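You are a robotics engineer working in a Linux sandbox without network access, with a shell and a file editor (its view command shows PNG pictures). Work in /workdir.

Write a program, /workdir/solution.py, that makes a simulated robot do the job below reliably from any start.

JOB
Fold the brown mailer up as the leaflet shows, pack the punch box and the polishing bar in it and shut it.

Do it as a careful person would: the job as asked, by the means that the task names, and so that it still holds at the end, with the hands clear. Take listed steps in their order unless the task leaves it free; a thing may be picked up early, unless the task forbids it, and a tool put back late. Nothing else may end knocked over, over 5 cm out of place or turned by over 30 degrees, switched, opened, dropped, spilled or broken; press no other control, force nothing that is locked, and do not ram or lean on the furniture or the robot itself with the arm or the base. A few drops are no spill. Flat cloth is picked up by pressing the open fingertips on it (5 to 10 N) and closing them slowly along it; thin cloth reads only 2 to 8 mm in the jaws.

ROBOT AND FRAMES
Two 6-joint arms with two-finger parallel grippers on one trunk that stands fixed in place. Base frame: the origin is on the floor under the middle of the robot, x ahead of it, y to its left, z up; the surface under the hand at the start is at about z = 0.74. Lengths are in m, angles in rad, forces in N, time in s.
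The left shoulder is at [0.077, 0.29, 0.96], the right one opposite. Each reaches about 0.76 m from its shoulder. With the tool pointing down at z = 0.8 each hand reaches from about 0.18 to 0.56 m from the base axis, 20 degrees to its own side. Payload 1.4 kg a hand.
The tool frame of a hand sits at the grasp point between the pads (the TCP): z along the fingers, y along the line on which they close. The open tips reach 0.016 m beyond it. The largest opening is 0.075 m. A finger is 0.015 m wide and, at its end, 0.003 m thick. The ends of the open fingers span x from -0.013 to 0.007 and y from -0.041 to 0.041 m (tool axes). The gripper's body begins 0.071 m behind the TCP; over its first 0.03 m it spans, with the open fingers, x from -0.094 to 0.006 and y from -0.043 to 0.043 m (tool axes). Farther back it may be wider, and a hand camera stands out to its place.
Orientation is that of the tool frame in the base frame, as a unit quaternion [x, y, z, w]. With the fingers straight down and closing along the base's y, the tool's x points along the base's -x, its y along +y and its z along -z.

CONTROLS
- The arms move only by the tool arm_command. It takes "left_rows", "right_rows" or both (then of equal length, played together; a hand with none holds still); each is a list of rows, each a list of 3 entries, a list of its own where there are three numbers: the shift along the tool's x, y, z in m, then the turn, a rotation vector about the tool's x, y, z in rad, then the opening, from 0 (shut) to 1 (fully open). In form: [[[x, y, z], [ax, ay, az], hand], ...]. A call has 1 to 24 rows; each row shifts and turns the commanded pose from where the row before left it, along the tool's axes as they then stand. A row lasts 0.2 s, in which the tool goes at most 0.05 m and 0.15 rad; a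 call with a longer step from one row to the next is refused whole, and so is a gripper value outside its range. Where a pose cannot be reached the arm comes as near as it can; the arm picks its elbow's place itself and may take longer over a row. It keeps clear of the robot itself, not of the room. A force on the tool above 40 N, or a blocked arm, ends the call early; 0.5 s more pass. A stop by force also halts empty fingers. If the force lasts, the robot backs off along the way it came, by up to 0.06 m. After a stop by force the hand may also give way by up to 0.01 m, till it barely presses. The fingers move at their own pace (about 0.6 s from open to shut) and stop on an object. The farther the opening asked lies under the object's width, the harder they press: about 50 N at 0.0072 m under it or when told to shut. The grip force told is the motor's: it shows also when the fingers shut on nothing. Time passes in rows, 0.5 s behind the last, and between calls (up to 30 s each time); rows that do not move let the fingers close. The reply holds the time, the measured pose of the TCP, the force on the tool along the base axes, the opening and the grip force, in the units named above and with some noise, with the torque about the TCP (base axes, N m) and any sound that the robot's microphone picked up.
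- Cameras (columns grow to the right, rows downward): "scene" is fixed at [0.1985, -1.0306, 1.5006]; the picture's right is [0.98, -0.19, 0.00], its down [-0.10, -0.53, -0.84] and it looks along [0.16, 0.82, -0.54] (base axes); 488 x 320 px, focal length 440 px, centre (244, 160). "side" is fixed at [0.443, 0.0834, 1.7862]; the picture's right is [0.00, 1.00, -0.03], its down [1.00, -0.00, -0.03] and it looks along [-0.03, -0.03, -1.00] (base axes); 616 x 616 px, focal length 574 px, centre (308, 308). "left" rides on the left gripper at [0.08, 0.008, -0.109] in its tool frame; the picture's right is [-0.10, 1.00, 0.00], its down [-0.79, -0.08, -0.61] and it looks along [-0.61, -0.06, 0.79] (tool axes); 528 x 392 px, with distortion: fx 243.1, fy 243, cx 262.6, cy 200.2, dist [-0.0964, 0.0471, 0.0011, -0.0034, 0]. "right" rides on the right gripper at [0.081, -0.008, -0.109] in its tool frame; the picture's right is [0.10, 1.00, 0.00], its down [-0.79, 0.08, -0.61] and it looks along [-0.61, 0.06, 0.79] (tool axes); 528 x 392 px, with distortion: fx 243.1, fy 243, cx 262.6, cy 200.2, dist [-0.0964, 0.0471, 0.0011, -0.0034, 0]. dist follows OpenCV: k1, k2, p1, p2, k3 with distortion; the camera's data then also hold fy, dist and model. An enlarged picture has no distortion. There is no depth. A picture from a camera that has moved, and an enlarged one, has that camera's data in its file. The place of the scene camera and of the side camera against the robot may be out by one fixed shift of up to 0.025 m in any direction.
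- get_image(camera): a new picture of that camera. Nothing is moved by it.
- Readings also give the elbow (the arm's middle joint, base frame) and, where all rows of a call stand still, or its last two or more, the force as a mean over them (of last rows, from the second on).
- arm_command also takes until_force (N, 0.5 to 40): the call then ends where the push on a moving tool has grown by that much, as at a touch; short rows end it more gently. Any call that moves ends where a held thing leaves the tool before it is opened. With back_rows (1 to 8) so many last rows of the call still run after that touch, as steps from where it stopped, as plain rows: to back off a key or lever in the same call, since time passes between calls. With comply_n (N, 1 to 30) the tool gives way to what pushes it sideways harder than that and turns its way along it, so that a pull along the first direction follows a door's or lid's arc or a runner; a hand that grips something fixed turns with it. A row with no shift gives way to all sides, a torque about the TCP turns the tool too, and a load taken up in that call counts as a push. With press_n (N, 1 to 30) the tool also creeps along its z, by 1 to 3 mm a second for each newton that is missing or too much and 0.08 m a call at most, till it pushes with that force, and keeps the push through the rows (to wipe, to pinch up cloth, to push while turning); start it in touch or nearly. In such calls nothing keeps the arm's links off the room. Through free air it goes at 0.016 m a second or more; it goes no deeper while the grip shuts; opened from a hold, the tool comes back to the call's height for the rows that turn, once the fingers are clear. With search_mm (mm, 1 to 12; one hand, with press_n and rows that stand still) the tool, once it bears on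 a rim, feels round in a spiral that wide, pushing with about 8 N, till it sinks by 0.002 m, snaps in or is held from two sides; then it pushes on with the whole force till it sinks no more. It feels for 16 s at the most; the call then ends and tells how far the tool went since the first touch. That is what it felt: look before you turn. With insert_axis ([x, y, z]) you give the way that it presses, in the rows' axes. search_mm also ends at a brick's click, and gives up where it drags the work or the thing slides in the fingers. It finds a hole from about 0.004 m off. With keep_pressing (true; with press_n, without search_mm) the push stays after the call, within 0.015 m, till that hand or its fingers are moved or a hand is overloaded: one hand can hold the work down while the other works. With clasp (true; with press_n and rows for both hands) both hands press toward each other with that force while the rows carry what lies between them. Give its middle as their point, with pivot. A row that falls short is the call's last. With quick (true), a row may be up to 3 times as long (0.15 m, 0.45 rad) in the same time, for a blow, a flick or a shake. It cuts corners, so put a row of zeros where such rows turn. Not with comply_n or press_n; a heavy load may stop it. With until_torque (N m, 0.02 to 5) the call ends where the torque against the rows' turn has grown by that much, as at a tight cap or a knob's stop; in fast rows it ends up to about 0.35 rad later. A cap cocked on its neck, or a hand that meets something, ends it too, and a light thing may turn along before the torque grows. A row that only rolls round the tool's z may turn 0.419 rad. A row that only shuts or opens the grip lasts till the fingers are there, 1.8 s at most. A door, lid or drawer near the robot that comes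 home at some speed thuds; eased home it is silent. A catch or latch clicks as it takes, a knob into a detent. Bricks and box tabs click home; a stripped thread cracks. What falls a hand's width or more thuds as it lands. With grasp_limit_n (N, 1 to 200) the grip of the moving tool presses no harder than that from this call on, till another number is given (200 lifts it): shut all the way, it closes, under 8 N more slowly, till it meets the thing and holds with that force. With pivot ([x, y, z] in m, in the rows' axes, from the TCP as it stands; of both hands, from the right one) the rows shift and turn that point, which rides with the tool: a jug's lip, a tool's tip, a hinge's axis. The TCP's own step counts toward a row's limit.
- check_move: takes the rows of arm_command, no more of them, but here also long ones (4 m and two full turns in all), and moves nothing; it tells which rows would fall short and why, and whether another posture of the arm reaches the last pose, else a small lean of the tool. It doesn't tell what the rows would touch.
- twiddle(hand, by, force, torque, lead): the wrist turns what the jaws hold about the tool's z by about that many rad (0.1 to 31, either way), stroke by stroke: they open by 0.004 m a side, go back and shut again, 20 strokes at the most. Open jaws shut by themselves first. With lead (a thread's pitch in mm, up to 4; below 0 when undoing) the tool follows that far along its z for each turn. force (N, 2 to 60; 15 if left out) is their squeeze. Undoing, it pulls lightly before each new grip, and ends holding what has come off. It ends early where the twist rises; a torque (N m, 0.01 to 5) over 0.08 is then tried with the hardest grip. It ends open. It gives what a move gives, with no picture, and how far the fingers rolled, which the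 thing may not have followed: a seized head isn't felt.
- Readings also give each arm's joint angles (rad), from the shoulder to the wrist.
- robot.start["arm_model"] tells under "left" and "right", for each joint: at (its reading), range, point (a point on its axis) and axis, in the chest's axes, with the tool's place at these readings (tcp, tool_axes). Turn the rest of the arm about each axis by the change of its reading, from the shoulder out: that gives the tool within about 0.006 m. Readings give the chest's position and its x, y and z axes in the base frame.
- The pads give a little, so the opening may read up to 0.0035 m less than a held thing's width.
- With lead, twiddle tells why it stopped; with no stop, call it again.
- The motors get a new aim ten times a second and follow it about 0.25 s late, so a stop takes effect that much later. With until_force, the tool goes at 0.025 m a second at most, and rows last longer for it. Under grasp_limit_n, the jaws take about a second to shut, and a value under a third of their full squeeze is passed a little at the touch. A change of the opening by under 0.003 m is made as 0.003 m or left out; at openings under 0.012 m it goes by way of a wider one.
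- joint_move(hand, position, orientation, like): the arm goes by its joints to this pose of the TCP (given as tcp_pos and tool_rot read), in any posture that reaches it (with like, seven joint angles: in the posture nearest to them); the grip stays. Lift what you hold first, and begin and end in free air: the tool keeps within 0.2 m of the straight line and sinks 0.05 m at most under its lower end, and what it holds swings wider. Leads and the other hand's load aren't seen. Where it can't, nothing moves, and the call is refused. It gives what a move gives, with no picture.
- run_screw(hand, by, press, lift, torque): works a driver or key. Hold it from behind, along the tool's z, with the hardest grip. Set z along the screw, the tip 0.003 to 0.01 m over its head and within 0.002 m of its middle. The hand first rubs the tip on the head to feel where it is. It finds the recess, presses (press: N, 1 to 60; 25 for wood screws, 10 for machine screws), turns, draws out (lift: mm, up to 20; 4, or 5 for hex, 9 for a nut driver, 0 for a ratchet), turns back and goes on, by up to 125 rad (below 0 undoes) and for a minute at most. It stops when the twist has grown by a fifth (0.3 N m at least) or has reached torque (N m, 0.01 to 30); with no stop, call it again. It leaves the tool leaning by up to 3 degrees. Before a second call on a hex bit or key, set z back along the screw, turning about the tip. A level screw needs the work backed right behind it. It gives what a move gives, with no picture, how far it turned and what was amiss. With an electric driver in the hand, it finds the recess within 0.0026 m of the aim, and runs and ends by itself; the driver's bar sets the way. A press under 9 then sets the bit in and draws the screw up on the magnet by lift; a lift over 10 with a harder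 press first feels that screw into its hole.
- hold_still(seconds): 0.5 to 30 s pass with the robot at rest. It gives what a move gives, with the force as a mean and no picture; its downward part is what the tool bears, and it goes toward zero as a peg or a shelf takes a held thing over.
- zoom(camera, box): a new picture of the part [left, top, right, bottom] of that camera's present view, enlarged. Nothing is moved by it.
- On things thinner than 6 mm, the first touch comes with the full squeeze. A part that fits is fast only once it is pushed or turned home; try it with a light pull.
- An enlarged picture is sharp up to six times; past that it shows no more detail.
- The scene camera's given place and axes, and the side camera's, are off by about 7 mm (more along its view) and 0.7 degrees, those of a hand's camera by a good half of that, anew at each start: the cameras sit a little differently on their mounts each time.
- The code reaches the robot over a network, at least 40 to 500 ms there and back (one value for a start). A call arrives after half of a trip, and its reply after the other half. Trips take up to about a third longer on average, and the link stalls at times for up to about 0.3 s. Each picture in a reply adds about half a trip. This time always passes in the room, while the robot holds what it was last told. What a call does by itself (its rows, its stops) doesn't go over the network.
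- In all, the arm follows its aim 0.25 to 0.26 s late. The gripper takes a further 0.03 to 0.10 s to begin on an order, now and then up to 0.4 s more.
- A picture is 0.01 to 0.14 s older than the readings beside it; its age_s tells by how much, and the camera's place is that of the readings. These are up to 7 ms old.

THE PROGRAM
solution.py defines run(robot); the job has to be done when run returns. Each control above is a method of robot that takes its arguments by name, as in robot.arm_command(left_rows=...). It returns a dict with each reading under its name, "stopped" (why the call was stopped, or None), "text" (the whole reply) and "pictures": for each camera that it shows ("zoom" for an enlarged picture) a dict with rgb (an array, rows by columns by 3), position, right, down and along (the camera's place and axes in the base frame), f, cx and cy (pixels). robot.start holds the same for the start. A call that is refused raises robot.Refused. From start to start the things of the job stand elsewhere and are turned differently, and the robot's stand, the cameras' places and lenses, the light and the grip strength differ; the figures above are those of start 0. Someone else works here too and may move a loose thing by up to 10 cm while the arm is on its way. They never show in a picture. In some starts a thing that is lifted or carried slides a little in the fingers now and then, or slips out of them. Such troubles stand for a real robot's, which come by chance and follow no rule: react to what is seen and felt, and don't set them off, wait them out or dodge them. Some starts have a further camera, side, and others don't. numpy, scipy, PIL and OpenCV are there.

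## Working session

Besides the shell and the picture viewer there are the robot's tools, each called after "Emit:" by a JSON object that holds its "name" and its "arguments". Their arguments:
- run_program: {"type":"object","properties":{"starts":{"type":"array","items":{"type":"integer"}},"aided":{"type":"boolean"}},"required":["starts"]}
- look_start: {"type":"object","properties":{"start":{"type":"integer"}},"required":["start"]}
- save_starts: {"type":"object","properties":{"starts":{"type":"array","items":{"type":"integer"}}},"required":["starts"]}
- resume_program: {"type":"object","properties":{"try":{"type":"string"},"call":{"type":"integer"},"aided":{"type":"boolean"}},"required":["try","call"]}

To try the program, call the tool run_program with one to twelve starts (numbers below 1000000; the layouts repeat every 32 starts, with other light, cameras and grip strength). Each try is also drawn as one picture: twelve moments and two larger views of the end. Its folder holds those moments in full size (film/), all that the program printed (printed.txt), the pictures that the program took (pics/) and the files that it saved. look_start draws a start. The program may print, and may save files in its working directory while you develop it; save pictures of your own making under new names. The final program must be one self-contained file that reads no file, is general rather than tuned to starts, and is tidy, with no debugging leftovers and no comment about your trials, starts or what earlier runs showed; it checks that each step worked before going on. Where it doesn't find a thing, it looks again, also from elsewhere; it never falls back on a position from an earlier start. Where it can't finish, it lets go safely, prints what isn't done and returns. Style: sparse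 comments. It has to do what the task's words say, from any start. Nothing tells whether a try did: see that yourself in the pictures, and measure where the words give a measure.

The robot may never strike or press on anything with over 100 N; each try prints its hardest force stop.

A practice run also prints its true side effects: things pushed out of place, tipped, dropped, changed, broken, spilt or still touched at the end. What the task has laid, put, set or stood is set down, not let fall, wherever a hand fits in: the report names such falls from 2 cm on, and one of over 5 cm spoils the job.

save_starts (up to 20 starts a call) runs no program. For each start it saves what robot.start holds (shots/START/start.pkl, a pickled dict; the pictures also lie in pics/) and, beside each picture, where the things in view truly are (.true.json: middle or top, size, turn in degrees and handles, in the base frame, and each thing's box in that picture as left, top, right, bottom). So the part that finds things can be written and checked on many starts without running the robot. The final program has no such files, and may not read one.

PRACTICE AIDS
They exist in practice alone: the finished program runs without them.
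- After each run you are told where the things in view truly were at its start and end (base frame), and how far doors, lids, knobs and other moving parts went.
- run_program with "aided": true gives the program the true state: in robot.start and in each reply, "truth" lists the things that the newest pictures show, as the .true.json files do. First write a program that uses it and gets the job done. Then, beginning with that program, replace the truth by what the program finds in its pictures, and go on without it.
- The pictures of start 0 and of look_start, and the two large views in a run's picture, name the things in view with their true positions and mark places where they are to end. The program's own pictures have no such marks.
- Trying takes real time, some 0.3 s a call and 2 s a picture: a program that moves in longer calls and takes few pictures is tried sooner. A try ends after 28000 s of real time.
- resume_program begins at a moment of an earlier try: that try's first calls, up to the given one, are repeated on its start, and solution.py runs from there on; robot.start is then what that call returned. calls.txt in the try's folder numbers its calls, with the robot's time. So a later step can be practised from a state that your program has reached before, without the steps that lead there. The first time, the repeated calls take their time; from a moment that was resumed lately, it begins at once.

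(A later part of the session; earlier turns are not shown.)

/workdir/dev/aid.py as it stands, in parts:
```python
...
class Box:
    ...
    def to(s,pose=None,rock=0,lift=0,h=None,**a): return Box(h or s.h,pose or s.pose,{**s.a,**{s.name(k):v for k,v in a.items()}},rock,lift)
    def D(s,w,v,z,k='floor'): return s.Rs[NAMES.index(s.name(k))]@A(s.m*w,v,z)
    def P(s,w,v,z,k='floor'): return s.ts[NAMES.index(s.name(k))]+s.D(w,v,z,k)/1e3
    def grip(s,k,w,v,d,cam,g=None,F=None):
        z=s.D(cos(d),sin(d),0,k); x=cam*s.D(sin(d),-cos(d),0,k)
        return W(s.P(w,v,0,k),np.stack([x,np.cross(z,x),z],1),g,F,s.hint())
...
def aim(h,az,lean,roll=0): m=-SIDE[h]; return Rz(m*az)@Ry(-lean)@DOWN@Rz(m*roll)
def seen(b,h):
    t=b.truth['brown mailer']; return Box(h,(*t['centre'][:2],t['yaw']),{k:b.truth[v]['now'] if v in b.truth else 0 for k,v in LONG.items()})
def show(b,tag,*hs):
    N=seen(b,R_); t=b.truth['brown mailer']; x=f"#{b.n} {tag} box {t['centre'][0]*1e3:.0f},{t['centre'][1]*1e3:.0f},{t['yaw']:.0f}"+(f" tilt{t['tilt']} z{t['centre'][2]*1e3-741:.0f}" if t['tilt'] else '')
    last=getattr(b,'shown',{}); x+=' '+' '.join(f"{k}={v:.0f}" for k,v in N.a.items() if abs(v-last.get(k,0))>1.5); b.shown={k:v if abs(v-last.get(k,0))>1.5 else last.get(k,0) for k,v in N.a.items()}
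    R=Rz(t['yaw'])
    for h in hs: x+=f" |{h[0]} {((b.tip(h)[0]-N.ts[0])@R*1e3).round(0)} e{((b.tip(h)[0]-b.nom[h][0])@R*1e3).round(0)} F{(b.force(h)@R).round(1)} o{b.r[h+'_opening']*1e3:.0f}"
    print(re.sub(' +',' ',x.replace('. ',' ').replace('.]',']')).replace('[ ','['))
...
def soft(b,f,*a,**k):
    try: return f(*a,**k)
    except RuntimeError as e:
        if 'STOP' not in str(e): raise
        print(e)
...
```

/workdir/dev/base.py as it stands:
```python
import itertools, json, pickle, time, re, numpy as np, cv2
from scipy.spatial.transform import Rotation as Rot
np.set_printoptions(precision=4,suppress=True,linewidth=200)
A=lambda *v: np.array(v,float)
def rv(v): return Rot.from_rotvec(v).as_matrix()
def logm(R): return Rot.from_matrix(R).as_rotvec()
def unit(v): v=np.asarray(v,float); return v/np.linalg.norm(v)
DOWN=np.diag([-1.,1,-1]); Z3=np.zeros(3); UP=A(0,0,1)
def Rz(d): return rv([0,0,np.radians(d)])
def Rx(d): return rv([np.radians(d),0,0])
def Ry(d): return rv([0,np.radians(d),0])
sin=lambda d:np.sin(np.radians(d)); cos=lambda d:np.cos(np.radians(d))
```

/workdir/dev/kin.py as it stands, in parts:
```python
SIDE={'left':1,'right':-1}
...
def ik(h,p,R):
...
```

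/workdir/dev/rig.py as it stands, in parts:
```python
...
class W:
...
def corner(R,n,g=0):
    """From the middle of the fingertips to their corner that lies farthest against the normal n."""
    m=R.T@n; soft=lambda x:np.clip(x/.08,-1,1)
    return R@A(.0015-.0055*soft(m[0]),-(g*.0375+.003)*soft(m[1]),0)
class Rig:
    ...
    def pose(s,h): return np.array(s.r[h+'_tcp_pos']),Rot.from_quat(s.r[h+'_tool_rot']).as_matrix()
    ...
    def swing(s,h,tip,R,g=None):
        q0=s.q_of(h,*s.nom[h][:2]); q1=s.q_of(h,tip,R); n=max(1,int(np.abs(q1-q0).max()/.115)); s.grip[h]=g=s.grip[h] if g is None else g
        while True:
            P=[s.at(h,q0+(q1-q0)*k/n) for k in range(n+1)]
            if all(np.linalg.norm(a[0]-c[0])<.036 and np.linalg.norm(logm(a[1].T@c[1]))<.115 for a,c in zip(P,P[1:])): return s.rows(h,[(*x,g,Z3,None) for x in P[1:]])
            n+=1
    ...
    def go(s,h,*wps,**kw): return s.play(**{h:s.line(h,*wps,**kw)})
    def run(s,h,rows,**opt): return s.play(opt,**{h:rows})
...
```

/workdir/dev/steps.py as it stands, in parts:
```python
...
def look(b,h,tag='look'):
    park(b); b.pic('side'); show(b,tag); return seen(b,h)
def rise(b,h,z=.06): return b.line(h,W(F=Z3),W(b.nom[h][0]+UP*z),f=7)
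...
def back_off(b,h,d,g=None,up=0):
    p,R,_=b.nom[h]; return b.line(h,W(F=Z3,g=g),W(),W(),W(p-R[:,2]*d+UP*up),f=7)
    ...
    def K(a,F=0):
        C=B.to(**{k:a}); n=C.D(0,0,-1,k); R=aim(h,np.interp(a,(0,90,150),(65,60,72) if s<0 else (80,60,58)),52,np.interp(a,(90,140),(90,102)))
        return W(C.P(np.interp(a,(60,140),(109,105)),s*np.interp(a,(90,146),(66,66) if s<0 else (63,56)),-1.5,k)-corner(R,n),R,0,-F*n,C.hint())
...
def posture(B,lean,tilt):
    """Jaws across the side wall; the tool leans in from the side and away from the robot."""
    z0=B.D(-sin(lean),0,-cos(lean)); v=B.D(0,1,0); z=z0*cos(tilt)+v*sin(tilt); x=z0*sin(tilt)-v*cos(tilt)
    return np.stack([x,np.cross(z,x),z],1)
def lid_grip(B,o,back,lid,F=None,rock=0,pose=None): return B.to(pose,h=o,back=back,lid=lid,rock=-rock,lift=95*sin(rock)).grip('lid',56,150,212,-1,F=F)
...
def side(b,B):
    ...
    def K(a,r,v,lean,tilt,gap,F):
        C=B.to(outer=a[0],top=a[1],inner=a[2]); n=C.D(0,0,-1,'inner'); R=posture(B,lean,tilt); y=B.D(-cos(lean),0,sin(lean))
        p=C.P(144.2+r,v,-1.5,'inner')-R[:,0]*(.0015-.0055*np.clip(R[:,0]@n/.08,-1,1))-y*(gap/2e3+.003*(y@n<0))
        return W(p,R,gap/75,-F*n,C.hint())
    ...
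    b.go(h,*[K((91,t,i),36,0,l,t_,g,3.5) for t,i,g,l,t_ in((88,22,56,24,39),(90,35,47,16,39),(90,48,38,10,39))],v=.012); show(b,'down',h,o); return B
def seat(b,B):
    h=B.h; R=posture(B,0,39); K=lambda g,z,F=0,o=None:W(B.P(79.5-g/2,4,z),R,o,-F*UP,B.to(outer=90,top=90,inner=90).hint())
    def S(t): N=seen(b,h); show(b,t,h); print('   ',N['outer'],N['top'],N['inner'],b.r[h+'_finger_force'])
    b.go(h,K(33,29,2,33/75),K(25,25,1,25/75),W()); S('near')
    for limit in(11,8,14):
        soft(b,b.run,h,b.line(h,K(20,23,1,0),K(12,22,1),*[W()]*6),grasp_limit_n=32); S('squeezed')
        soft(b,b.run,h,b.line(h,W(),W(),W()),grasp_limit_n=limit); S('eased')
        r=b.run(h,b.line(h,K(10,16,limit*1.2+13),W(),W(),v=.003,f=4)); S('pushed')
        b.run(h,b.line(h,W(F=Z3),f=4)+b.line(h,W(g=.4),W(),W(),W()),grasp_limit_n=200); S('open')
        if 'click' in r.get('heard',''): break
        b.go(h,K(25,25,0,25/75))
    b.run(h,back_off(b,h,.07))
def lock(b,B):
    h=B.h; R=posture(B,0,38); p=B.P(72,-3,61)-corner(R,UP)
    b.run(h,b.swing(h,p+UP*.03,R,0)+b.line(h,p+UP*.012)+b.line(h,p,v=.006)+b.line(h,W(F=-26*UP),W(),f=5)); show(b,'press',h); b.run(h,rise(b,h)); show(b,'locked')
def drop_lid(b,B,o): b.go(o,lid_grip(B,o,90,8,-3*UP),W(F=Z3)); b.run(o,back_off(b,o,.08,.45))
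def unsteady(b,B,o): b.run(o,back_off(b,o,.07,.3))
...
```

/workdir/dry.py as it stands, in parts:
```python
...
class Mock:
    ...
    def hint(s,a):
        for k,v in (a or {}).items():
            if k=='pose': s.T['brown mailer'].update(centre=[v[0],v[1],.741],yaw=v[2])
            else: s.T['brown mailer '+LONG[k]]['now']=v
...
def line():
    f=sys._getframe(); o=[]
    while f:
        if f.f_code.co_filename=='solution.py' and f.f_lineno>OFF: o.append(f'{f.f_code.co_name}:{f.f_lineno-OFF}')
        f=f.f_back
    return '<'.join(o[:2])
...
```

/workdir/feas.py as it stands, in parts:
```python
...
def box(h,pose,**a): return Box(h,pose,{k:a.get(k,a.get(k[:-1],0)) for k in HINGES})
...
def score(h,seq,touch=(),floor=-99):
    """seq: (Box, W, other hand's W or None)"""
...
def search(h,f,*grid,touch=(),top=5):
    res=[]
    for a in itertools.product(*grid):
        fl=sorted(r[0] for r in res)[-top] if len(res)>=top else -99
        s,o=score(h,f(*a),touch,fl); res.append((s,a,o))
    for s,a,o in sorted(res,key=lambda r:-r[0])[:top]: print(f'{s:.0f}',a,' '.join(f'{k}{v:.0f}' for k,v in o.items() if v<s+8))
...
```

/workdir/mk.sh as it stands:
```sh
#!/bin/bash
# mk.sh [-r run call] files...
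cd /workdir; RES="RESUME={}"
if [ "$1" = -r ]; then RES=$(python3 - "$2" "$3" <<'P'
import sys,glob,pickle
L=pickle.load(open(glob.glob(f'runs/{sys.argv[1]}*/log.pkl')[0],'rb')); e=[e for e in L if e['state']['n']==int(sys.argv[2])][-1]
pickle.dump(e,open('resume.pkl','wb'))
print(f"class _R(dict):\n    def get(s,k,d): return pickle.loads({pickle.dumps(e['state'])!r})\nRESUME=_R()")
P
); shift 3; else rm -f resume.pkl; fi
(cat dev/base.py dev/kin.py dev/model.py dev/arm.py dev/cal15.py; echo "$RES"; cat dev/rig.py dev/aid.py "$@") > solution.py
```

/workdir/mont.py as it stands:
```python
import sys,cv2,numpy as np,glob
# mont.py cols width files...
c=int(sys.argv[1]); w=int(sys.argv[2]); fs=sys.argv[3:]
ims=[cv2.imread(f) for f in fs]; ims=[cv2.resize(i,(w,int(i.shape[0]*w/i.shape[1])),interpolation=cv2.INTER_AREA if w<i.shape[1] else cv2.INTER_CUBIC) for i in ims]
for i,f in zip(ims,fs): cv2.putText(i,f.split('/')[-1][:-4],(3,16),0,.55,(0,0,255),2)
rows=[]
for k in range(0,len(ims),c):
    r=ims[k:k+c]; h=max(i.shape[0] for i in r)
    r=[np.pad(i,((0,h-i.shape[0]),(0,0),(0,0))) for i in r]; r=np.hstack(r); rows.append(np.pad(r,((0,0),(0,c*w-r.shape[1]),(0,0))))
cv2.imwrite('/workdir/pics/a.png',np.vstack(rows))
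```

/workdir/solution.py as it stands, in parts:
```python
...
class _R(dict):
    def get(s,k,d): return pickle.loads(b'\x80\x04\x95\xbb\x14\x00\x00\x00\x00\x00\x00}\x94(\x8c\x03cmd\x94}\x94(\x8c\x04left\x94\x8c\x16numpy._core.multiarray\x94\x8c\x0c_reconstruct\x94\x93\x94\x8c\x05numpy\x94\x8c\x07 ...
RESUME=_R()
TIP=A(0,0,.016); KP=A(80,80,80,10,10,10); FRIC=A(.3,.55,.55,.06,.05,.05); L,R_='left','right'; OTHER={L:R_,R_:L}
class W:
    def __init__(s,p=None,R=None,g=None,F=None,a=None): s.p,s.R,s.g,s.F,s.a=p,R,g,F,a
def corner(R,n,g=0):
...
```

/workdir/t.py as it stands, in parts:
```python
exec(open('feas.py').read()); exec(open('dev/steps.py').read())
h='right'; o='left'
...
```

Emit:
{"name": "resume_program", "arguments": {"try": "050_start15", "call": 98, "aided": true}}

```text
start 15: the program ran to its end; ended at 286 s after 16 calls; force stops 0; side effects: mailer lid is still touched; mailer left dust is still touched; mailer right side is still touched; mailer right inner is still touched; picture: runs/051_start15/film.png
truly, at the start (base frame, m): brown mailer middle [0.432, 0.01, 0.741], turned -82.0 degrees; punch box middle [0.43, 0.319, 0.748], turned -140.0 degrees; brown mailer inside top [0.436, 0.011, 0.743], turned -82.0 degrees; polishing bar middle [0.533, -0.288, 0.748], turned -51.0 degrees; brown mailer left front ear middle [0.343, 0.093, 0.741], turned to -0.0 degrees (shut 90.0, open 0.0); brown mailer left outer wall middle [0.416, 0.117, 0.741], turned to -0.0 degrees (shut 90.0, open 0.0); brown mailer left wall top middle [0.411, 0.149, 0.741], turned to -0.0 degrees (shut 90.0, open 0.0); brown mailer left inner wall middle [0.407, 0.181, 0.741], turned to -0.0 degrees (shut 90.0, open 0.0); brown mailer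 front wall middle [0.356, -0.001, 0.741], turned to 0.0 degrees (shut 90.0, open 0.0); brown mailer left back ear middle [0.493, 0.116, 0.741], turned to 0.0 degrees (shut 90.0, open 0.0); brown mailer right front ear middle [0.372, -0.096, 0.741], turned to -0.0 degrees (shut 90.0, open 0.0); brown mailer back wall middle [0.509, 0.021, 0.741], turned to -0.0 degrees (shut 90.0, open 0.0); brown mailer right outer wall middle [0.448, -0.097, 0.741], turned to -0.0 degrees (shut 90.0, open 0.0); brown mailer left lid wing middle [0.57, 0.12, 0.741], turned to 0.0 degrees (shut 90.0, open 0.0); brown mailer right wall top middle [0.453, -0.129, 0.741], turned to -0.0 degrees (shut 90.0, open 0.0); brown mailer right back ear middle [0.521, -0.073, 0.741], turned to 0.0 degrees (shut 90.0, open 0.0)
truly, at the end (base frame, m): brown mailer middle [0.442, 0.0, 0.743], turned -86.0 degrees; punch box middle [0.43, 0.319, 0.748], turned -140.0 degrees; brown mailer inside top [0.446, 0.0, 0.744], turned -86.0 degrees; polishing bar middle [0.533, -0.288, 0.748], turned -51.0 degrees; brown mailer right inner wall middle [0.446, -0.071, 0.776], turned to 109.2 degrees (shut 90.0, open 0.0); brown mailer right outer wall middle [0.447, -0.078, 0.773], turned to 90.0 degrees (shut 90.0, open 0.0); brown mailer left lid wing middle [0.489, 0.093, 0.847], turned to 0.6 degrees (shut 90.0, open 0.0); brown mailer right wall top middle [0.446, -0.074, 0.803], turned to 70.9 degrees (shut 90.0, open 0.0); brown mailer right front ear middle [0.414, -0.077, 0.774], turned to 89.5 degrees (shut 90.0, open 0.0); brown mailer right back ear middle [0.478, -0.072, 0.774], turned to 89.5 degrees (shut 90.0, open 0.0); brown mailer lid middle [0.496, 0.005, 0.848], turned to 9.5 degrees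 (shut 90.0, open 0.0); brown mailer left back ear middle [0.467, 0.077, 0.774], turned to 91.2 degrees (shut 90.0, open 0.0); brown mailer front wall middle [0.388, -0.003, 0.77], turned to 79.6 degrees (shut 90.0, open 0.0); brown mailer right lid wing middle [0.502, -0.084, 0.848], turned to 0.2 degrees (shut 90.0, open 0.0); brown mailer back wall middle [0.493, 0.004, 0.773], turned to 81.1 degrees (shut 90.0, open 0.0); brown mailer tuck flap middle [0.494, 0.005, 0.919], turned to -1.3 degrees (shut 90.0, open 0.0)
truly, parts that move: brown mailer left front ear turns from 90 (shut) to 0 (open) degrees: -0 at the start, -1.3 to 163.4 on the way, 94.9 at the end; brown mailer left outer wall turns from 90 (shut) to 0 (open) degrees: -0 at the start, -0 to 0.8 on the way, 0.5 at the end; brown mailer left wall top turns from 90 (shut) to 0 (open) degrees: -0 at the start, -0 to -0 on the way, -0 at the end; brown mailer left inner wall turns from 90 (shut) to 0 (open) degrees: -0 at the start, -0 to -0 on the way, -0 at the end; brown mailer front wall turns from 90 (shut) to 0 (open) degrees: 0 at the start, 0 to 89.9 on the way, 79.6 at the end; brown mailer left back ear turns from 90 (shut) to 0 (open) degrees: 0 at the start, 0 to 157.8 on the way, 91.2 at the end; brown mailer right front ear turns from 90 (shut) to 0 (open) degrees: -0 at the start, -1.3 to 163.1 on the way, 89.5 at the end; brown mailer back wall turns from 90 (shut) to 0 (open) degrees: -0 at the start, -0 to 134.1 on the way, 81.1 at the end
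#100 look box 438,6,-89 front=79 back=67 lid=16 fearL=95 bearL=91 fearR=94 bearR=89
#101 lid box 438,6,-89 |l [-57 75 94] e[-1 -1 -3] F[0.7 0.1 -1.1] o2
#103 tilt box 441,2,-85 tilt14 z13 |l [-54 48 124] e[-1 -0 -4] F[0.2 0.1 0.3] o2
#104 under box 441,1,-85 tilt14 z13 |r [191 20 5] e[-0 -0 -1] F[-0.4 0.4 -0.2] o0
#106 down box 438,1,-85 back=83 lid=7 outerR=8 topR=6 innerR=6 |r [189 22 22] e[-0 -0 2] F[-0.9 -0.2 0.2] o0 |l [-58 50 96] e[-4 1 -7] F[-0.6 -3.5 -9.9] o2
#107 up box 437,1,-86 outerR=87 |r [77 7 104] e[-5 -2 0] F[-0.2 0 -0.2] o0 |l [-59 50 96] e[-4 1 -7] F[-0.5 -3.5 -9.9] o2
#108 open box 437,1,-86 bearR=92 outerR=91 topR=9 innerR=8 |r [92 7 87] e[-6 -3 3] F[-0.3 0.1 0.1] o60
#109 over box 437,1,-86 topR=78 innerR=30 |r [68 4 37] e[3 -5 -6] F[-1.2 1.8 -5.2] o66 |l [-59 50 96] e[-4 1 -7] F[-0.6 -3.6 -9.9] o2
#110 down box 437,1,-86 fearR=89 bearR=89 outerR=88 topR=84 innerR=68 |r [75 5 32] e[9 -3 -3] F[1.2 1.3 -4.2] o38 |l [-59 50 96] e[-4 1 -7] F[-0.5 -3.5 -9.9] o2
#111 near box 437,1,-86 topR=82 innerR=80 |r [69 6 26] e[1 -1 1] F[-0 1.5 -3.1] o23
    89.0 81.9 79.7 1.2
#112 squeezed box 437,1,-86 outerR=90 topR=70 innerR=110 |r [75 6 25] e[0 -1 3] F[-0.7 2.3 -4.7] o9
    90.1 70.5 109.6 31.3
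#113 eased box 437,1,-85 |r [75 4 25] e[0 -1 3] F[-0.6 2.3 -4.7] o9
    90.1 70.5 109.6 31.2
EXTRA {'stops so far': 1}
ERR STOP stopped in row 9 (right hand): the arm was blocked; the commanded pose is now the measured one
```

```bash
cd /workdir; tail -3 runs/051_start15/calls.txt | cut -c1-1500; python3 - <<'E'
import pickle,numpy as np,glob
for f in('base','kin'): exec(open(f'dev/{f}.py').read())
for r in('051','042','040'):
    L=pickle.load(open(glob.glob(f'runs/{r}*/log.pkl')[0],'rb'))
    for e in L:
        for h in SIDE:
            q=ik(h,np.array(e['r'][h+'_tcp_pos']),Rot.from_quat(e['r'][h+'_tool_rot']).as_matrix()); c=ik(h,*e['state']['cmd'][h])
            if c is not None and np.abs(c-q).max()>.1: print(r,e['state']['n'],h,(c-q).round(2),np.linalg.norm(e['state']['cmd'][h][0]-e['r'][h+'_tcp_pos']).round(3),e['r'][h+'_contact_force'],e['r'].get('stopped'))
E
```

```text
112 281.9 s arm_command
113 283.1 s arm_command
114 285.9 s arm_command
051 106 left [0.01 0.06 0.04 0.14 0.08 0.03] 0.072 [-1.3, 0.7, 7.8] None
051 107 left [0.01 0.06 0.04 0.14 0.08 0.03] 0.072 [0.3, -0.7, 9.3] None
051 108 left [0.01 0.06 0.04 0.14 0.08 0.03] 0.072 [0.2, 1.0, 8.9] None
051 109 left [0.01 0.06 0.03 0.15 0.08 0.03] 0.072 [0.0, -1.4, 8.8] None
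051 110 left [0.01 0.06 0.04 0.14 0.09 0.03] 0.072 [-0.3, 0.1, 10.3] None
051 111 left [0.01 0.06 0.04 0.14 0.09 0.03] 0.072 [0.1, 0.4, 9.9] None
051 112 left [0.01 0.06 0.04 0.14 0.09 0.03] 0.072 [0.0, 0.2, 9.3] None
051 113 left [0.01 0.06 0.04 0.14 0.09 0.03] 0.072 [0.8, 0.0, 9.4] None
051 114 left [0.01 0.07 0.03 0.18 0.09 0.03] 0.08 [0.1, -1.4, -1.4] stopped in row 9 (right hand): the arm was blocked; the commanded pose is now the measured one
051 114 right [-0.01  0.17  0.09  0.29 -0.11 -0.01] 0.177 [-0.2, 0.3, 2.4] stopped in row 9 (right hand): the arm was blocked; the commanded pose is now the measured one
042 156 left [-0.    0.11  0.06  0.07 -0.03  0.01] 0.084 [0.7, -0.1, 20.0] None
040 123 right [-0.01  0.12  0.06 -0.03 -0.06 -0.  ] 0.073 [-1.7, -0.6, 19.3] None
040 124 right [-0.01  0.15  0.07 -0.04 -0.07 -0.  ] 0.09 [0.9, 0.4, 26.8] None
```

```bash
cd /workdir
python3 - <<'E'
s=open('dev/steps.py').read()
i=s.index('def seat('); j=s.index('def drop_lid(')
s=s[:i]+'''def seat(b,B):
    h=B.h; R=posture(B,0,36); K=lambda g,z,F=0,o=None:W(B.P(79.5-g/2,0,z),R,o,F*B.D(0,.28,-1),B.to(outer=90,top=90,inner=90).hint())
    def S(t): N=seen(b,h); show(b,t,h); print('   ',N['outer'],N['top'],N['inner'],b.r[h+'_finger_force'],b.r[h+'_opening'])
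    if b.n!=114:
        b.go(h,K(33,29,2,33/75),K(25,25,1,25/75),W()); S('near')
        soft(b,b.run,h,b.line(h,K(20,23,0,0),K(12,22,0),*[W()]*6),grasp_limit_n=32); S('squeezed')
    for gap in(8.3,7.6,7):
        b.run(h,b.line(h,K(10,22,0,.27),W(),W(),K(10,17),W()),grasp_limit_n=200); S('open')
        soft(b,b.run,h,b.line(h,W(g=gap/75),*[W()]*4)); S('light')
        r=b.run(h,b.line(h,K(10,14,24),W(),W(),f=4)); S('pushed'); b.run(h,b.line(h,W(F=Z3),f=4))
        if 'click' in r.get('heard',''): break
    b.go(h,W(g=.4),W(),W(),W()); S('open'); b.run(h,back_off(b,h,.07))
def lock(b,B):
    h=B.h; R=posture(B,0,34); p=B.P(72,-6,61)-corner(R,UP)
    b.run(h,b.swing(h,p+UP*.03,R,0)+b.line(h,p+UP*.012)+b.line(h,p,v=.006)+b.line(h,W(F=B.D(0,6,-25)),W(),f=4)); show(b,'press',h); b.run(h,b.line(h,W(F=Z3),f=4)+rise(b,h,.04)); show(b,'locked')
'''+s[j:]
open('dev/steps.py','w').write(s)
E
cat > dev/m.py <<'E'
DRY=False
def main(b):
    b.n+=1; B=seen(b,R_).to((.437,0,-86),back=90,lid=0); seat(b,B); lock(b,B); drop_lid(b,B,L); b.n-=1
    for h in(L,):
        B=look(b,h); B=side(b,B); seat(b,B); lock(b,B)
E
./mk.sh -r 051 113 dev/steps.py dev/m.py; python3 dry.py 15 2>&1 | head -28
```

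```text
dry ok 47 calls 385 s
```

Emit:
{"name": "resume_program", "arguments": {"try": "051_start15", "call": 113, "aided": true}}

```text
start 15: the program ran to its end; ended at 368 s after 40 calls; force stops 0; side effects: mailer lid is still touched; mailer right dust is still touched; picture: runs/052_start15/film.png
truly, at the start (base frame, m): brown mailer middle [0.432, 0.01, 0.741], turned -82.0 degrees; punch box middle [0.43, 0.319, 0.748], turned -140.0 degrees; brown mailer inside top [0.436, 0.011, 0.743], turned -82.0 degrees; polishing bar middle [0.533, -0.288, 0.748], turned -51.0 degrees; brown mailer left front ear middle [0.343, 0.093, 0.741], turned to -0.0 degrees (shut 90.0, open 0.0); brown mailer left outer wall middle [0.416, 0.117, 0.741], turned to -0.0 degrees (shut 90.0, open 0.0); brown mailer left wall top middle [0.411, 0.149, 0.741], turned to -0.0 degrees (shut 90.0, open 0.0); brown mailer left inner wall middle [0.407, 0.181, 0.741], turned to -0.0 degrees (shut 90.0, open 0.0); brown mailer front wall middle [0.356, -0.001, 0.741], turned to 0.0 degrees (shut 90.0, open 0.0); brown mailer left back ear middle [0.493, 0.116, 0.741], turned to 0.0 degrees (shut 90.0, open 0.0); brown mailer right front ear middle [0.372, -0.096, 0.741], turned to -0.0 degrees (shut 90.0, open 0.0); brown mailer back wall middle [0.509, 0.021, 0.741], turned to -0.0 degrees (shut 90.0, open 0.0); brown mailer right outer wall middle [0.448, -0.097, 0.741], turned to -0.0 degrees (shut 90.0, open 0.0); brown mailer left lid wing middle [0.57, 0.12, 0.741], turned to 0.0 degrees (shut 90.0, open 0.0); brown mailer right wall top middle [0.453, -0.129, 0.741], turned to -0.0 degrees (shut 90.0, open 0.0); brown mailer right back ear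 middle [0.521, -0.073, 0.741], turned to 0.0 degrees (shut 90.0, open 0.0)
truly, at the end (base frame, m): brown mailer middle [0.436, 0.0, 0.742], turned -94.0 degrees; punch box middle [0.43, 0.319, 0.748], turned -140.0 degrees; brown mailer inside top [0.44, -0.001, 0.743], turned -94.0 degrees; polishing bar middle [0.533, -0.288, 0.748], turned -51.0 degrees; brown mailer right lid wing middle [0.478, -0.092, 0.846], turned to 0.1 degrees (shut 90.0, open 0.0); brown mailer left lid wing middle [0.491, 0.084, 0.846], turned to 0.3 degrees (shut 90.0, open 0.0); brown mailer left wall top middle [0.441, 0.075, 0.8], turned to 95.0 degrees (shut 90.0, open 0.0); brown mailer right wall top middle [0.431, -0.075, 0.801], turned to 83.0 degrees (shut 90.0, open 0.0); brown mailer lid middle [0.485, -0.004, 0.846], turned to -0.2 degrees (shut 90.0, open 0.0); brown mailer right back ear middle [0.458, -0.077, 0.77], turned to 89.4 degrees (shut 90.0, open 0.0); brown mailer left inner wall middle [0.441, 0.071, 0.771], turned to 84.3 degrees (shut 90.0, open 0.0); brown mailer left outer wall middle [0.441, 0.078, 0.771], turned to 89.5 degrees (shut 90.0, open 0.0); brown mailer right inner wall middle [0.431, -0.072, 0.773], turned to 96.3 degrees (shut 90.0, open 0.0); brown mailer left front ear middle [0.414, 0.076, 0.77], turned to 89.4 degrees (shut 90.0, open 0.0); brown mailer right outer wall middle [0.43, -0.079, 0.771], turned to 89.6 degrees (shut 90.0, open 0.0); brown mailer left back ear middle [0.468, 0.073, 0.77], turned to 89.4 degrees (shut 90.0, open 0.0)
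truly, parts that move: brown mailer left front ear turns from 90 (shut) to 0 (open) degrees: -0 at the start, -0 to 94.9 on the way, 89.4 at the end; brown mailer left outer wall turns from 90 (shut) to 0 (open) degrees: -0 at the start, -0 to 90.4 on the way, 89.5 at the end; brown mailer left wall top turns from 90 (shut) to 0 (open) degrees: -0 at the start, -0 to 98.7 on the way, 95 at the end; brown mailer left inner wall turns from 90 (shut) to 0 (open) degrees: -0 at the start, -0 to 110.7 on the way, 84.3 at the end; brown mailer front wall turns from 90 (shut) to 0 (open) degrees: 0 at the start, 0 to 89.3 on the way, 89.3 at the end; brown mailer left back ear turns from 90 (shut) to 0 (open) degrees: 0 at the start, 0 to 91.3 on the way, 89.4 at the end; brown mailer right front ear turns from 90 (shut) to 0 (open) degrees: -0 at the start, -0 to 94.8 on the way, 89.4 at the end; brown mailer back wall turns from 90 (shut) to 0 (open) degrees: -0 at the start, -0 to 89.1 on the way, 89.1 at the end
.7 103.6 31.5 0.0087
#121 pushed box 435,1,-86 |r [76 1 14] e[1 -0 -0] F[-0.4 7.9 -25.7] o9
    89.7 77.0 103.3 32.1 0.0087
#123 open box 435,1,-85 topR=76 |r [74 4 21] e[-1 3 4] F[-0.4 1.6 -3 ] o20
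    89.6 76.2 102.9 0.0 0.0205
#124 light box 435,1,-85 |r [75 3 21] e[-1 3 4] F[-0.5 1.7 -3.2] o9
    89.7 76.4 103.9 33.6 0.0087
#125 pushed box 435,1,-85 |r [76 1 16] e[0 -0 2] F[-0.5 8.8 -27.2] o9
    89.7 76.6 103.7 33.1 0.0087
#127 open box 435,1,-85 |r [76 2 14] e[0 1 0] F[-0.3 0.7 -1.3] o30
    89.6 75.8 103.3 0.0 0.0296
EXTRA {'heard': 'click'}
#129 press box 435,1,-85 topR=82 innerR=97 |r [74 -4 59] e[1 -4 -5] F[0.3 6 -25 ] o0
#130 locked box 435,1,-85 tilt2 z2 back=88 lid=3
#133 look box 434,-1,-86 front=88 lid=11
#134 lid box 433,-1,-86 tilt1 z1 |r [55 43 103] e[-1 -1 1] F[-0.7 0.6 -0.5] o2
#136 tilt box 437,0,-94 tilt13 z12 lid=14 |r [56 17 121] e[-0 -2 -2] F[-0 0.2 0.4] o2
#137 under box 437,-1,-94 tilt13 z12 |l [-191 26 4] e[0 -1 -2] F[0.2 0.1 0.3] o0
#139 down box 436,0,-94 tilt3 z3 lid=6 outerL=8 topL=6 innerL=6 |l [-188 27 21] e[0 -1 0] F[0.8 0.1 0.4] o0 |r [57 49 99] e[2 -1 -3] F[0.7 -3 -9.1] o2
#140 up box 435,-1,-93 tilt3 z3 outerL=87 |l [-78 10 103] e[4 -3 -1] F[0.9 0.3 -0.7] o0 |r [57 48 99] e[2 -2 -3] F[0.7 -3 -9.2] o2
#141 open box 435,-1,-93 tilt3 z3 outerL=90 topL=9 innerL=8 |l [-93 11 87] e[5 -2 3] F[1.5 0.9 -1.3] o60
#142 over box 435,-1,-93 tilt1 z1 lid=2 topL=98 innerL=12 |l [-70 4 33] e[-6 -7 -10] F[1.1 1.9 -5.5] o64 |r [57 47 99] e[2 -3 -3] F[0.3 -2.7 -9.5] o2
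#143 down box 436,0,-94 fearL=93 innerL=51 |l [-75 6 28] e[-10 -4 -6] F[-1.9 -0 -1.8] o38 |r [57 46 100] e[2 -4 -3] F[0.5 -2.7 -9.5] o2
#144 near box 436,0,-94 innerL=56 |l [-69 6 29] e[-2 2 4] F[-0 1.2 -3.2] o25
    89.6 98.5 55.9 1.7 0.0251
#145 squeezed box 436,0,-94 topL=82 innerL=84 |l [-72 6 28] e[2 2 6] F[0.2 1.6 -3.4] o17
    90.4 81.5 84.1 30.2 0.0171
#146 open box 436,0,-94 fearL=89 bearL=89 topL=89 innerL=75 |l [-72 8 25] e[3 4 8] F[0.1 2 -4.4] o20
    88.9 89.3 74.8 1.2 0.0201
#147 light box 436,0,-94 topL=69 innerL=111 |l [-76 7 25] e[-1 3 8] F[0.7 2.3 -5.1] o9
    90.0 69.4 110.7 22.3 0.0087
EXTRA {'heard': 'click'}
#148 pushed box 436,0,-94 lid=1 topL=82 innerL=99 |l [-78 5 16] e[-3 1 2] F[0.5 8.1 -26.9] o9
    90.0 81.6 98.8 23.7 0.0091
#150 open box 436,0,-94 innerL=97 |l [-76 6 17] e[-2 2 3] F[0.7 1.2 -3.4] o30
    89.6 82.0 97.2 0.1 0.03
#152 press box 436,0,-94 topL=95 innerL=84 |l [-74 -0 59] e[-2 -4 -6] F[-0.3 5.7 -24.5] o0
#153 locked box 436,0,-94
```

```bash
cd /workdir; head -14 runs/052_start15/printed.txt; ls runs/052_start15/film
```

```text
#115 open box 437,1,-85 front=80 back=83 lid=7 fearL=95 bearL=91 fearR=89 bearR=89 outerR=90 topR=70 innerR=108 |r [74 1 22] e[-2 2 5] F[-0.4 2 -3.8] o20
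    89.7 69.8 108.5 0.1 0.0205
#116 light box 437,1,-85 innerR=111 |r [74 0 22] e[-1 2 5] F[-0.5 2.1 -4.1] o9
    90.0 69.0 111.0 8.9 0.0091
#117 pushed box 437,1,-85 topR=78 innerR=102 |r [77 -3 2] e[1 -1 -12] F[1 3 -17.8] o9
    89.6 77.8 102.5 9.4 0.0091
#119 open box 435,1,-86 |r [74 5 18] e[-1 3 1] F[0.1 0.3 -0.9] o20
    89.6 76.5 102.6 0.0 0.0201
#120 light box 435,1,-86 |r [74 4 18] e[-1 2 1] F[0 0.5 -1 ] o9
    89.7 76.7 103.6 31.5 0.0087
#121 pushed box 435,1,-86 |r [76 1 14] e[1 -0 -0] F[-0.4 7.9 -25.7] o9
    89.7 77.0 103.3 32.1 0.0087
#123 open box 435,1,-85 topR=76 |r [74 4 21] e[-1 3 4] F[-0.4 1.6 -3 ] o20
    89.6 76.2 102.9 0.0 0.0205
00_252s.png
01_266s.png
02_266s.png
03_282s.png
04_297s.png
05_313s.png
06_313s.png
07_331s.png
08_349s.png
09_368s.png
10_368s.png
11_368s.png
```

```bash
cd /workdir; python3 mont.py 2 800 runs/052_start15/film/01_266s.png runs/052_start15/film/03_282s.png runs/052_start15/film/08_349s.png runs/052_start15/film/11_368s.png
```

```text
(no output)
```

View /workdir/pics/a.png

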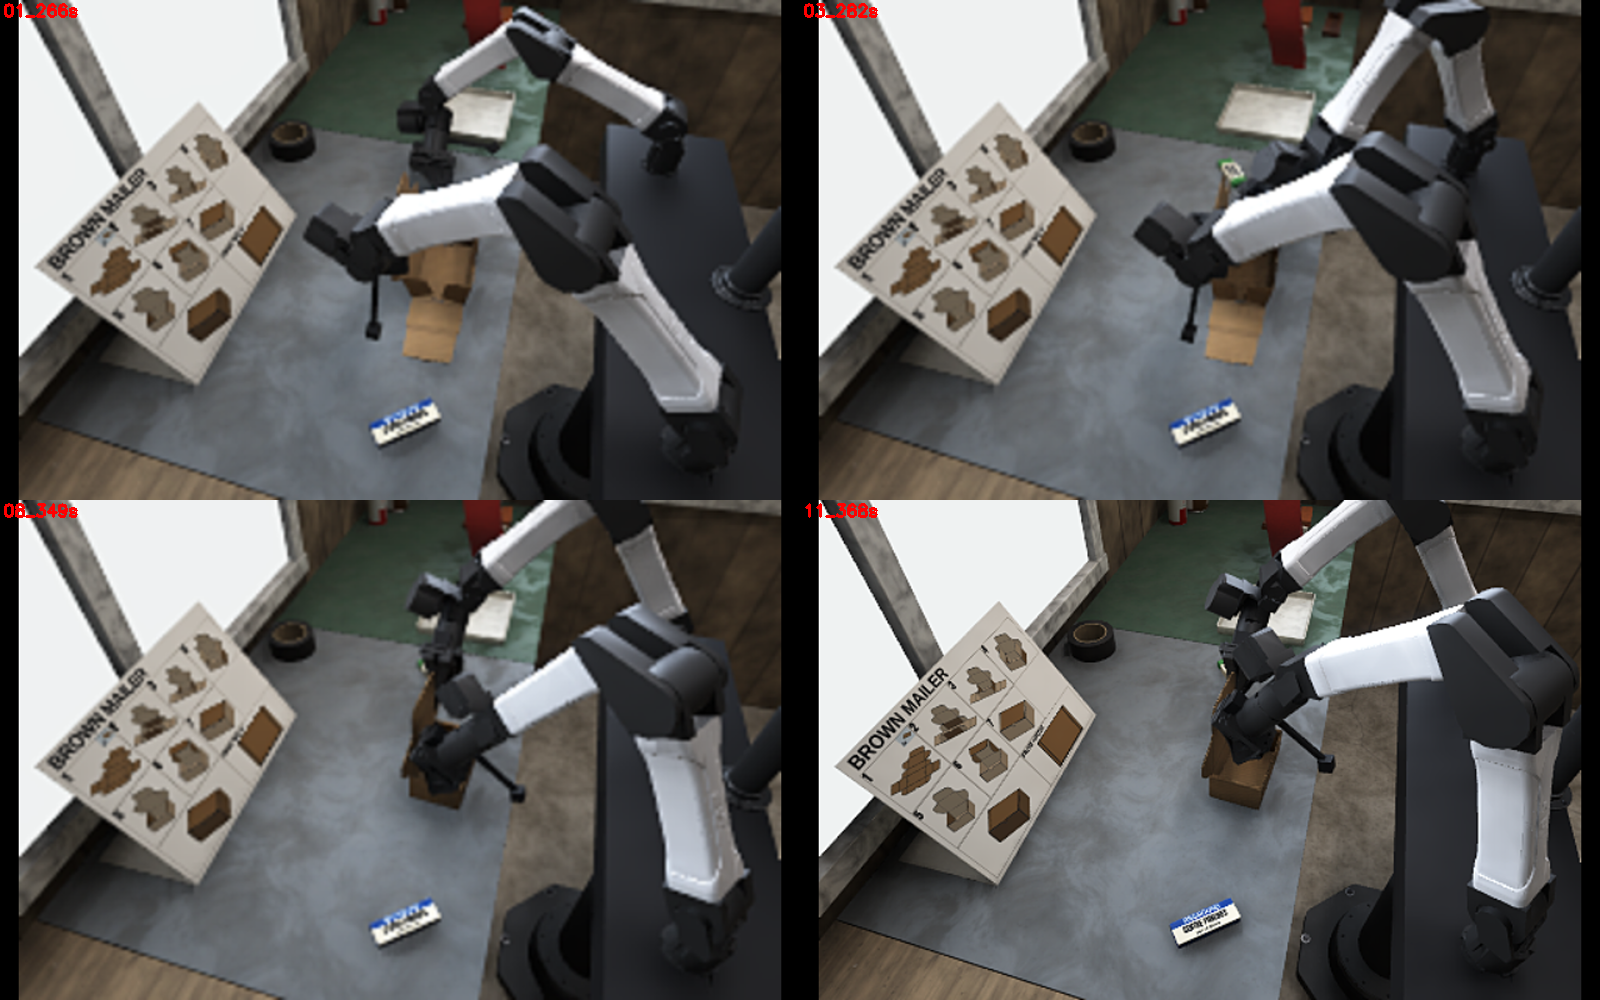

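```bash
cd /workdir
cat > t.py <<'E'
exec(open('feas.py').read()); exec(open('dev/steps.py').read())
h='left'; o='right'
def B0(turn,x=.44,y=0,**a): return box(h,(x,y,-90-SIDE[o]*turn),**{**dict(front=89,back=89,lid=1,fear=90,bear=90,outer=90,top=90,inner=90),**a})
def H(B): w=lid_grip(B,o,B['back'],B['lid']); w.g=.04; return w
def f(turn,x,y,lean,tilt,v):
    B=B0(turn,x,y); R=Rz(B.pose[2]+90)@Ry(-tilt)@aim(h,90,lean)
    return [(B,W(B.P(0,v,z),R,g),H(B)) for z,g in((5,.58),(22,.58),(85,.5))]
for x,y in((.44,0),(.42,0),(.42,.04)):
  for turn in(-4,10,20):
    search(h,f,(turn,),(x,),(y,),(15,25,35,45),(0,4),(-3,),touch=('floor',),top=2)
    print('   holder',score(o,[(B0(turn,x,y),H(B0(turn,x,y)),None)],('lid','wingR','tuck')))
E
python3 t.py
```

```text
-21 (-4, 0.44, 0, 45, 4, -3) a-tuck-21
-24 (-4, 0.44, 0, 45, 0, -3) a-tuck-24
   holder (np.float64(14.558556638364948), {'J': np.float64(28.585417468612043), 'table': np.float64(78.74806605809681), 'plate': np.float64(246.67758138295372), 'tuck': np.float64(26.009888588270822), 'wingR': np.float64(14.558556638364948)})
-14 (10, 0.44, 0, 25, 4, -3) a-tuck-14
-14 (10, 0.44, 0, 45, 4, -3) a-tuck-14
   holder (np.float64(14.55855663836494), {'J': np.float64(24.34999199209386), 'table': np.float64(78.74806605809681), 'plate': np.float64(276.7231016257172), 'tuck': np.float64(26.009888588270815), 'wingR': np.float64(14.55855663836494)})
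-5 (20, 0.44, 0, 35, 4, -3) front1 a-tuck-5 f-front0
-5 (20, 0.44, 0, 45, 4, -3) front0 a-tuck-5 f-front0
   holder (np.float64(0.6486616045175699), {'J': np.float64(0.6486616045175699), 'table': np.float64(78.74806605809681), 'plate': np.float64(232.72351888873743), 'tuck': np.float64(26.009888588270822), 'wingR': np.float64(14.558556638364935)})
-21 (-4, 0.42, 0, 45, 4, -3) a-tuck-21
-25 (-4, 0.42, 0, 25, 4, -3) a-tuck-25
   holder (np.float64(14.558556638364948), {'J': np.float64(28.916204464480302), 'table': np.float64(78.74806605809681), 'plate': np.float64(226.78548779002662), 'tuck': np.float64(26.009888588270822), 'wingR': np.float64(14.558556638364948)})
-13 (10, 0.42, 0, 25, 4, -3) a-tuck-13
-13 (10, 0.42, 0, 45, 4, -3) a-tuck-13
   holder (np.float64(14.558556638364939), {'J': np.float64(24.44625693336534), 'table': np.float64(78.74806605809681), 'plate': np.float64(256.819902281401), 'tuck': np.float64(26.009888588270815), 'wingR': np.float64(14.558556638364939)})
-4 (20, 0.42, 0, 35, 4, -3) front1 a-tuck-4 f-front0
-4 (20, 0.42, 0, 45, 4, -3) front0 innerL4 a-tuck-4 f-front0
   holder (np.float64(9.754238167817471), {'J': np.float64(9.754238167817471), 'table': np.float64(78.74806605809681), 'plate': np.float64(259.6242779676705), 'tuck': np.float64(26.009888588270805), 'wingR': np.float64(14.558556638364934)})
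-20 (-4, 0.42, 0.04, 45, 4, -3) a-tuck-20
-22 (-4, 0.42, 0.04, 45, 0, -3) a-tuck-22
   holder (np.float64(14.55855663836494), {'J': np.float64(31.611582832248892), 'table': np.float64(78.74806605809681), 'plate': np.float64(226.78548779002662), 'tuck': np.float64(26.009888588270822), 'wingR': np.float64(14.55855663836494)})
-17 (10, 0.42, 0.04, 25, 4, -3) a-tuck-17
-17 (10, 0.42, 0.04, 45, 4, -3) a-tuck-17
   holder (np.float64(14.55855663836493), {'J': np.float64(25.471461890348845), 'table': np.float64(78.74806605809681), 'plate': np.float64(256.819902281401), 'tuck': np.float64(26.009888588270815), 'wingR': np.float64(14.55855663836493)})
-8 (20, 0.42, 0.04, 35, 4, -3) a-tuck-8
-8 (20, 0.42, 0.04, 45, 4, -3) a-tuck-8
   holder (np.float64(14.558556638364937), {'J': np.float64(15.417429469484901), 'table': np.float64(78.74806605809681), 'plate': np.float64(252.9734455316829), 'tuck': np.float64(26.009888588270805), 'wingR': np.float64(14.558556638364937)})
```

```bash
cd /workdir; cat > t.py <<'E'
exec(open('feas.py').read()); exec(open('dev/steps.py').read())
h='left'; o='right'
def B0(turn,x=.44,y=0,**a): return box(h,(x,y,-90-SIDE[o]*turn),**{**dict(front=89,back=89,lid=1,fear=90,bear=90,outer=90,top=90,inner=90),**a})
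def H(B): w=lid_grip(B,o,B['back'],B['lid']); w.g=.04; return w
def f(turn,x,y,lean,tilt,v,psi):
    B=B0(turn,x,y); R=Rz(B.pose[2]+90+psi)@Ry(-tilt)@aim(h,90,lean)
    return [(B,W(B.P(0,v,z),R,g),H(B)) for z,g in((5,.58),(22,.58),(85,.5))]
for x,y in((.43,-.05),(.42,-.1)):
  for turn in(15,25,35):
    search(h,f,(turn,),(x,),(y,),(20,30,40),(0,4),(0,),(0,8),touch=('floor',),top=3)
    print('   holder',score(o,[(B0(turn,x,y),H(B0(turn,x,y)),None)],('lid','wingR','tuck'))[1].get('J'))
E
python3 t.py
```

```text
0 (15, 0.43, -0.05, 30, 4, 0, 8) front6 lid7 tuck7 a-tuck1 f-front0
0 (15, 0.43, -0.05, 40, 4, 0, 8) front3 a-tuck5 f-front0
-7 (15, 0.43, -0.05, 30, 4, 0, 0) a-tuck-7
   holder 11.108344462605622Traceback (most recent call last):
  File "/workdir/t.py", line 10, in <module>
    search(h,f,(turn,),(x,),(y,),(20,30,40),(0,4),(0,),(0,8),touch=('floor',),top=3)
    ~~~~~~^^^^^^^^^^^^^^^^^^^^^^^^^^^^^^^^^^^^^^^^^^^^^^^^^^^^^^^^^^^^^^^^^^^^^^^^^^
  File "<string>", line 48, in search
  File "<string>", line 40, in score
TypeError: cannot unpack non-iterable NoneType object
```

```bash
cd /workdir; cat > t.py <<'E'
exec(open('feas.py').read()); exec(open('dev/steps.py').read())
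h='left'; o='right'
def B0(turn,x=.44,y=0,**a): return box(h,(x,y,-90-SIDE[o]*turn),**{**dict(front=89,back=89,lid=1,fear=90,bear=90,outer=90,top=90,inner=90),**a})
def H(B): w=lid_grip(B,o,B['back'],B['lid']); w.g=.04; return w
def f(turn,x,y,lean,tilt,v,psi):
    B=B0(turn,x,y); R=Rz(B.pose[2]+90+psi)@Ry(-tilt)@aim(h,90,lean)
    return [(B,W(B.P(0,v,z),R,g),H(B)) for z,g in((8,.58),(25,.58),(85,.5))]
for x,y in((.44,0),(.43,-.03)):
  for turn in(0,10):
    search(h,f,(turn,),(x,),(y,),(20,30,40),(12,16,20),(6,12),(0,),touch=('floor',),top=4)
E
python3 t.py
```

```text
1 (0, 0.44, 0, 30, 16, 12, 0) front1 a-tuck3 f-front2
0 (0, 0.44, 0, 30, 16, 6, 0) front2 f-front0
0 (0, 0.44, 0, 30, 20, 6, 0) front1 f-front0
0 (0, 0.44, 0, 30, 20, 12, 0) front0 f-front0
1 (10, 0.44, 0, 30, 16, 12, 0) front1 f-front2
1 (10, 0.44, 0, 40, 16, 12, 0) front1 topL5 innerL5 a-tuck9 f-front2
0 (10, 0.44, 0, 30, 12, 6, 0) front1 a-tuck5 f-front0
0 (10, 0.44, 0, 30, 16, 6, 0) front2 f-front0
1 (0, 0.43, -0.03, 30, 16, 12, 0) front1 a-tuck6 f-front2
1 (0, 0.43, -0.03, 40, 16, 12, 0) front1 topL5 innerL5 a-tuck3 f-front2
0 (0, 0.43, -0.03, 30, 16, 6, 0) front2 f-front0
0 (0, 0.43, -0.03, 30, 20, 6, 0) front1 f-front0
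2 (10, 0.43, -0.03, 30, 12, 12, 0) front5 lid7 tuck7 a-tuck2 f-front8 f-lid8
1 (10, 0.43, -0.03, 30, 16, 12, 0) front1 f-front2
1 (10, 0.43, -0.03, 40, 16, 12, 0) front1 topL5 innerL5 f-front2
0 (10, 0.43, -0.03, 30, 12, 6, 0) front1 a-tuck8 f-front0
```

```bash
cd /workdir; cat > t.py <<'E'
exec(open('feas.py').read()); exec(open('dev/steps.py').read())
h='left'; o='right'
def B0(turn,x=.44,y=0,**a): return box(h,(x,y,-90-SIDE[o]*turn),**{**dict(front=89,back=89,lid=0,fear=90,bear=90,outer=90,top=90,inner=90),**a})
def H(B,v=150,d=212): return B.to(h=o).grip('lid',56,v,d,-1,g=.04)
def f(turn,x,y,lean,tilt,v,psi):
    B=B0(turn,x,y); R=Rz(B.pose[2]+90+psi)@Ry(-tilt)@aim(h,90,lean)
    return [(B,W(B.P(0,v,z),R,g),H(B)) for z,g in((10,.56),(27,.56))]
for x,y in((.42,0),(.42,-.04)):
  for turn in(18,24):
    try: search(h,f,(turn,),(x,),(y,),(25,35),(3,6,9),(0,3,6),(0,4),touch=('floor',),top=3)
    except Exception as e: print('x')
    search(o,lambda v,d:[(B0(turn,x,y),H(B0(turn,x,y),v,d),None)],(135,150),(200,212,224),touch=('lid','wingR','tuck'),top=2)
E
python3 t.py
```

```text
3 (18, 0.42, 0, 35, 9, 6, 0) front3 lid9 a-tuck6 f-front6
1 (18, 0.42, 0, 35, 6, 6, 4) front5 lid9 a-tuck1 f-front6
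1 (18, 0.42, 0, 35, 9, 3, 0) front2 a-tuck9 f-front1
13 (150, 212) J13 wingR15
12 (150, 224) J15 tuck12
5 (24, 0.42, 0, 35, 6, 6, 4) front5 lid9 tuck11 wingL13 a-tuck7 f-front6 f-lid13
5 (24, 0.42, 0, 35, 6, 3, 0) front5 lid9 wingL12 a-tuck5 f-front6 f-lid13
3 (24, 0.42, 0, 35, 9, 6, 0) front3 lid9 f-front6
3 (135, 224) J5 tuck3 wingR10
1 (150, 224) J1
5 (18, 0.42, -0.04, 35, 6, 6, 4) front5 lid9 tuck11 wingL13 a-tuck5 f-front6 f-lid13
3 (18, 0.42, -0.04, 35, 9, 6, 0) front3 lid9 a-tuck9 f-front6
3 (18, 0.42, -0.04, 35, 6, 3, 0) front5 lid9 a-tuck3 f-front6
12 (150, 224) J12 tuck12
6 (150, 212) J6
6 (24, 0.42, -0.04, 35, 6, 6, 0) front7 lid6 tuck13 wingL9 a-tuck6 f-front10 f-back9 f-lid8
5 (24, 0.42, -0.04, 35, 6, 3, 0) front5 lid9 wingL12 a-tuck9 f-front6 f-lid13
5 (24, 0.42, -0.04, 35, 6, 6, 4) front5 lid9 tuck11 wingL13 a-tuck11 f-front6 f-lid13
3 (135, 224) J3 tuck3 wingR10
-0 (150, 224) J-0
```

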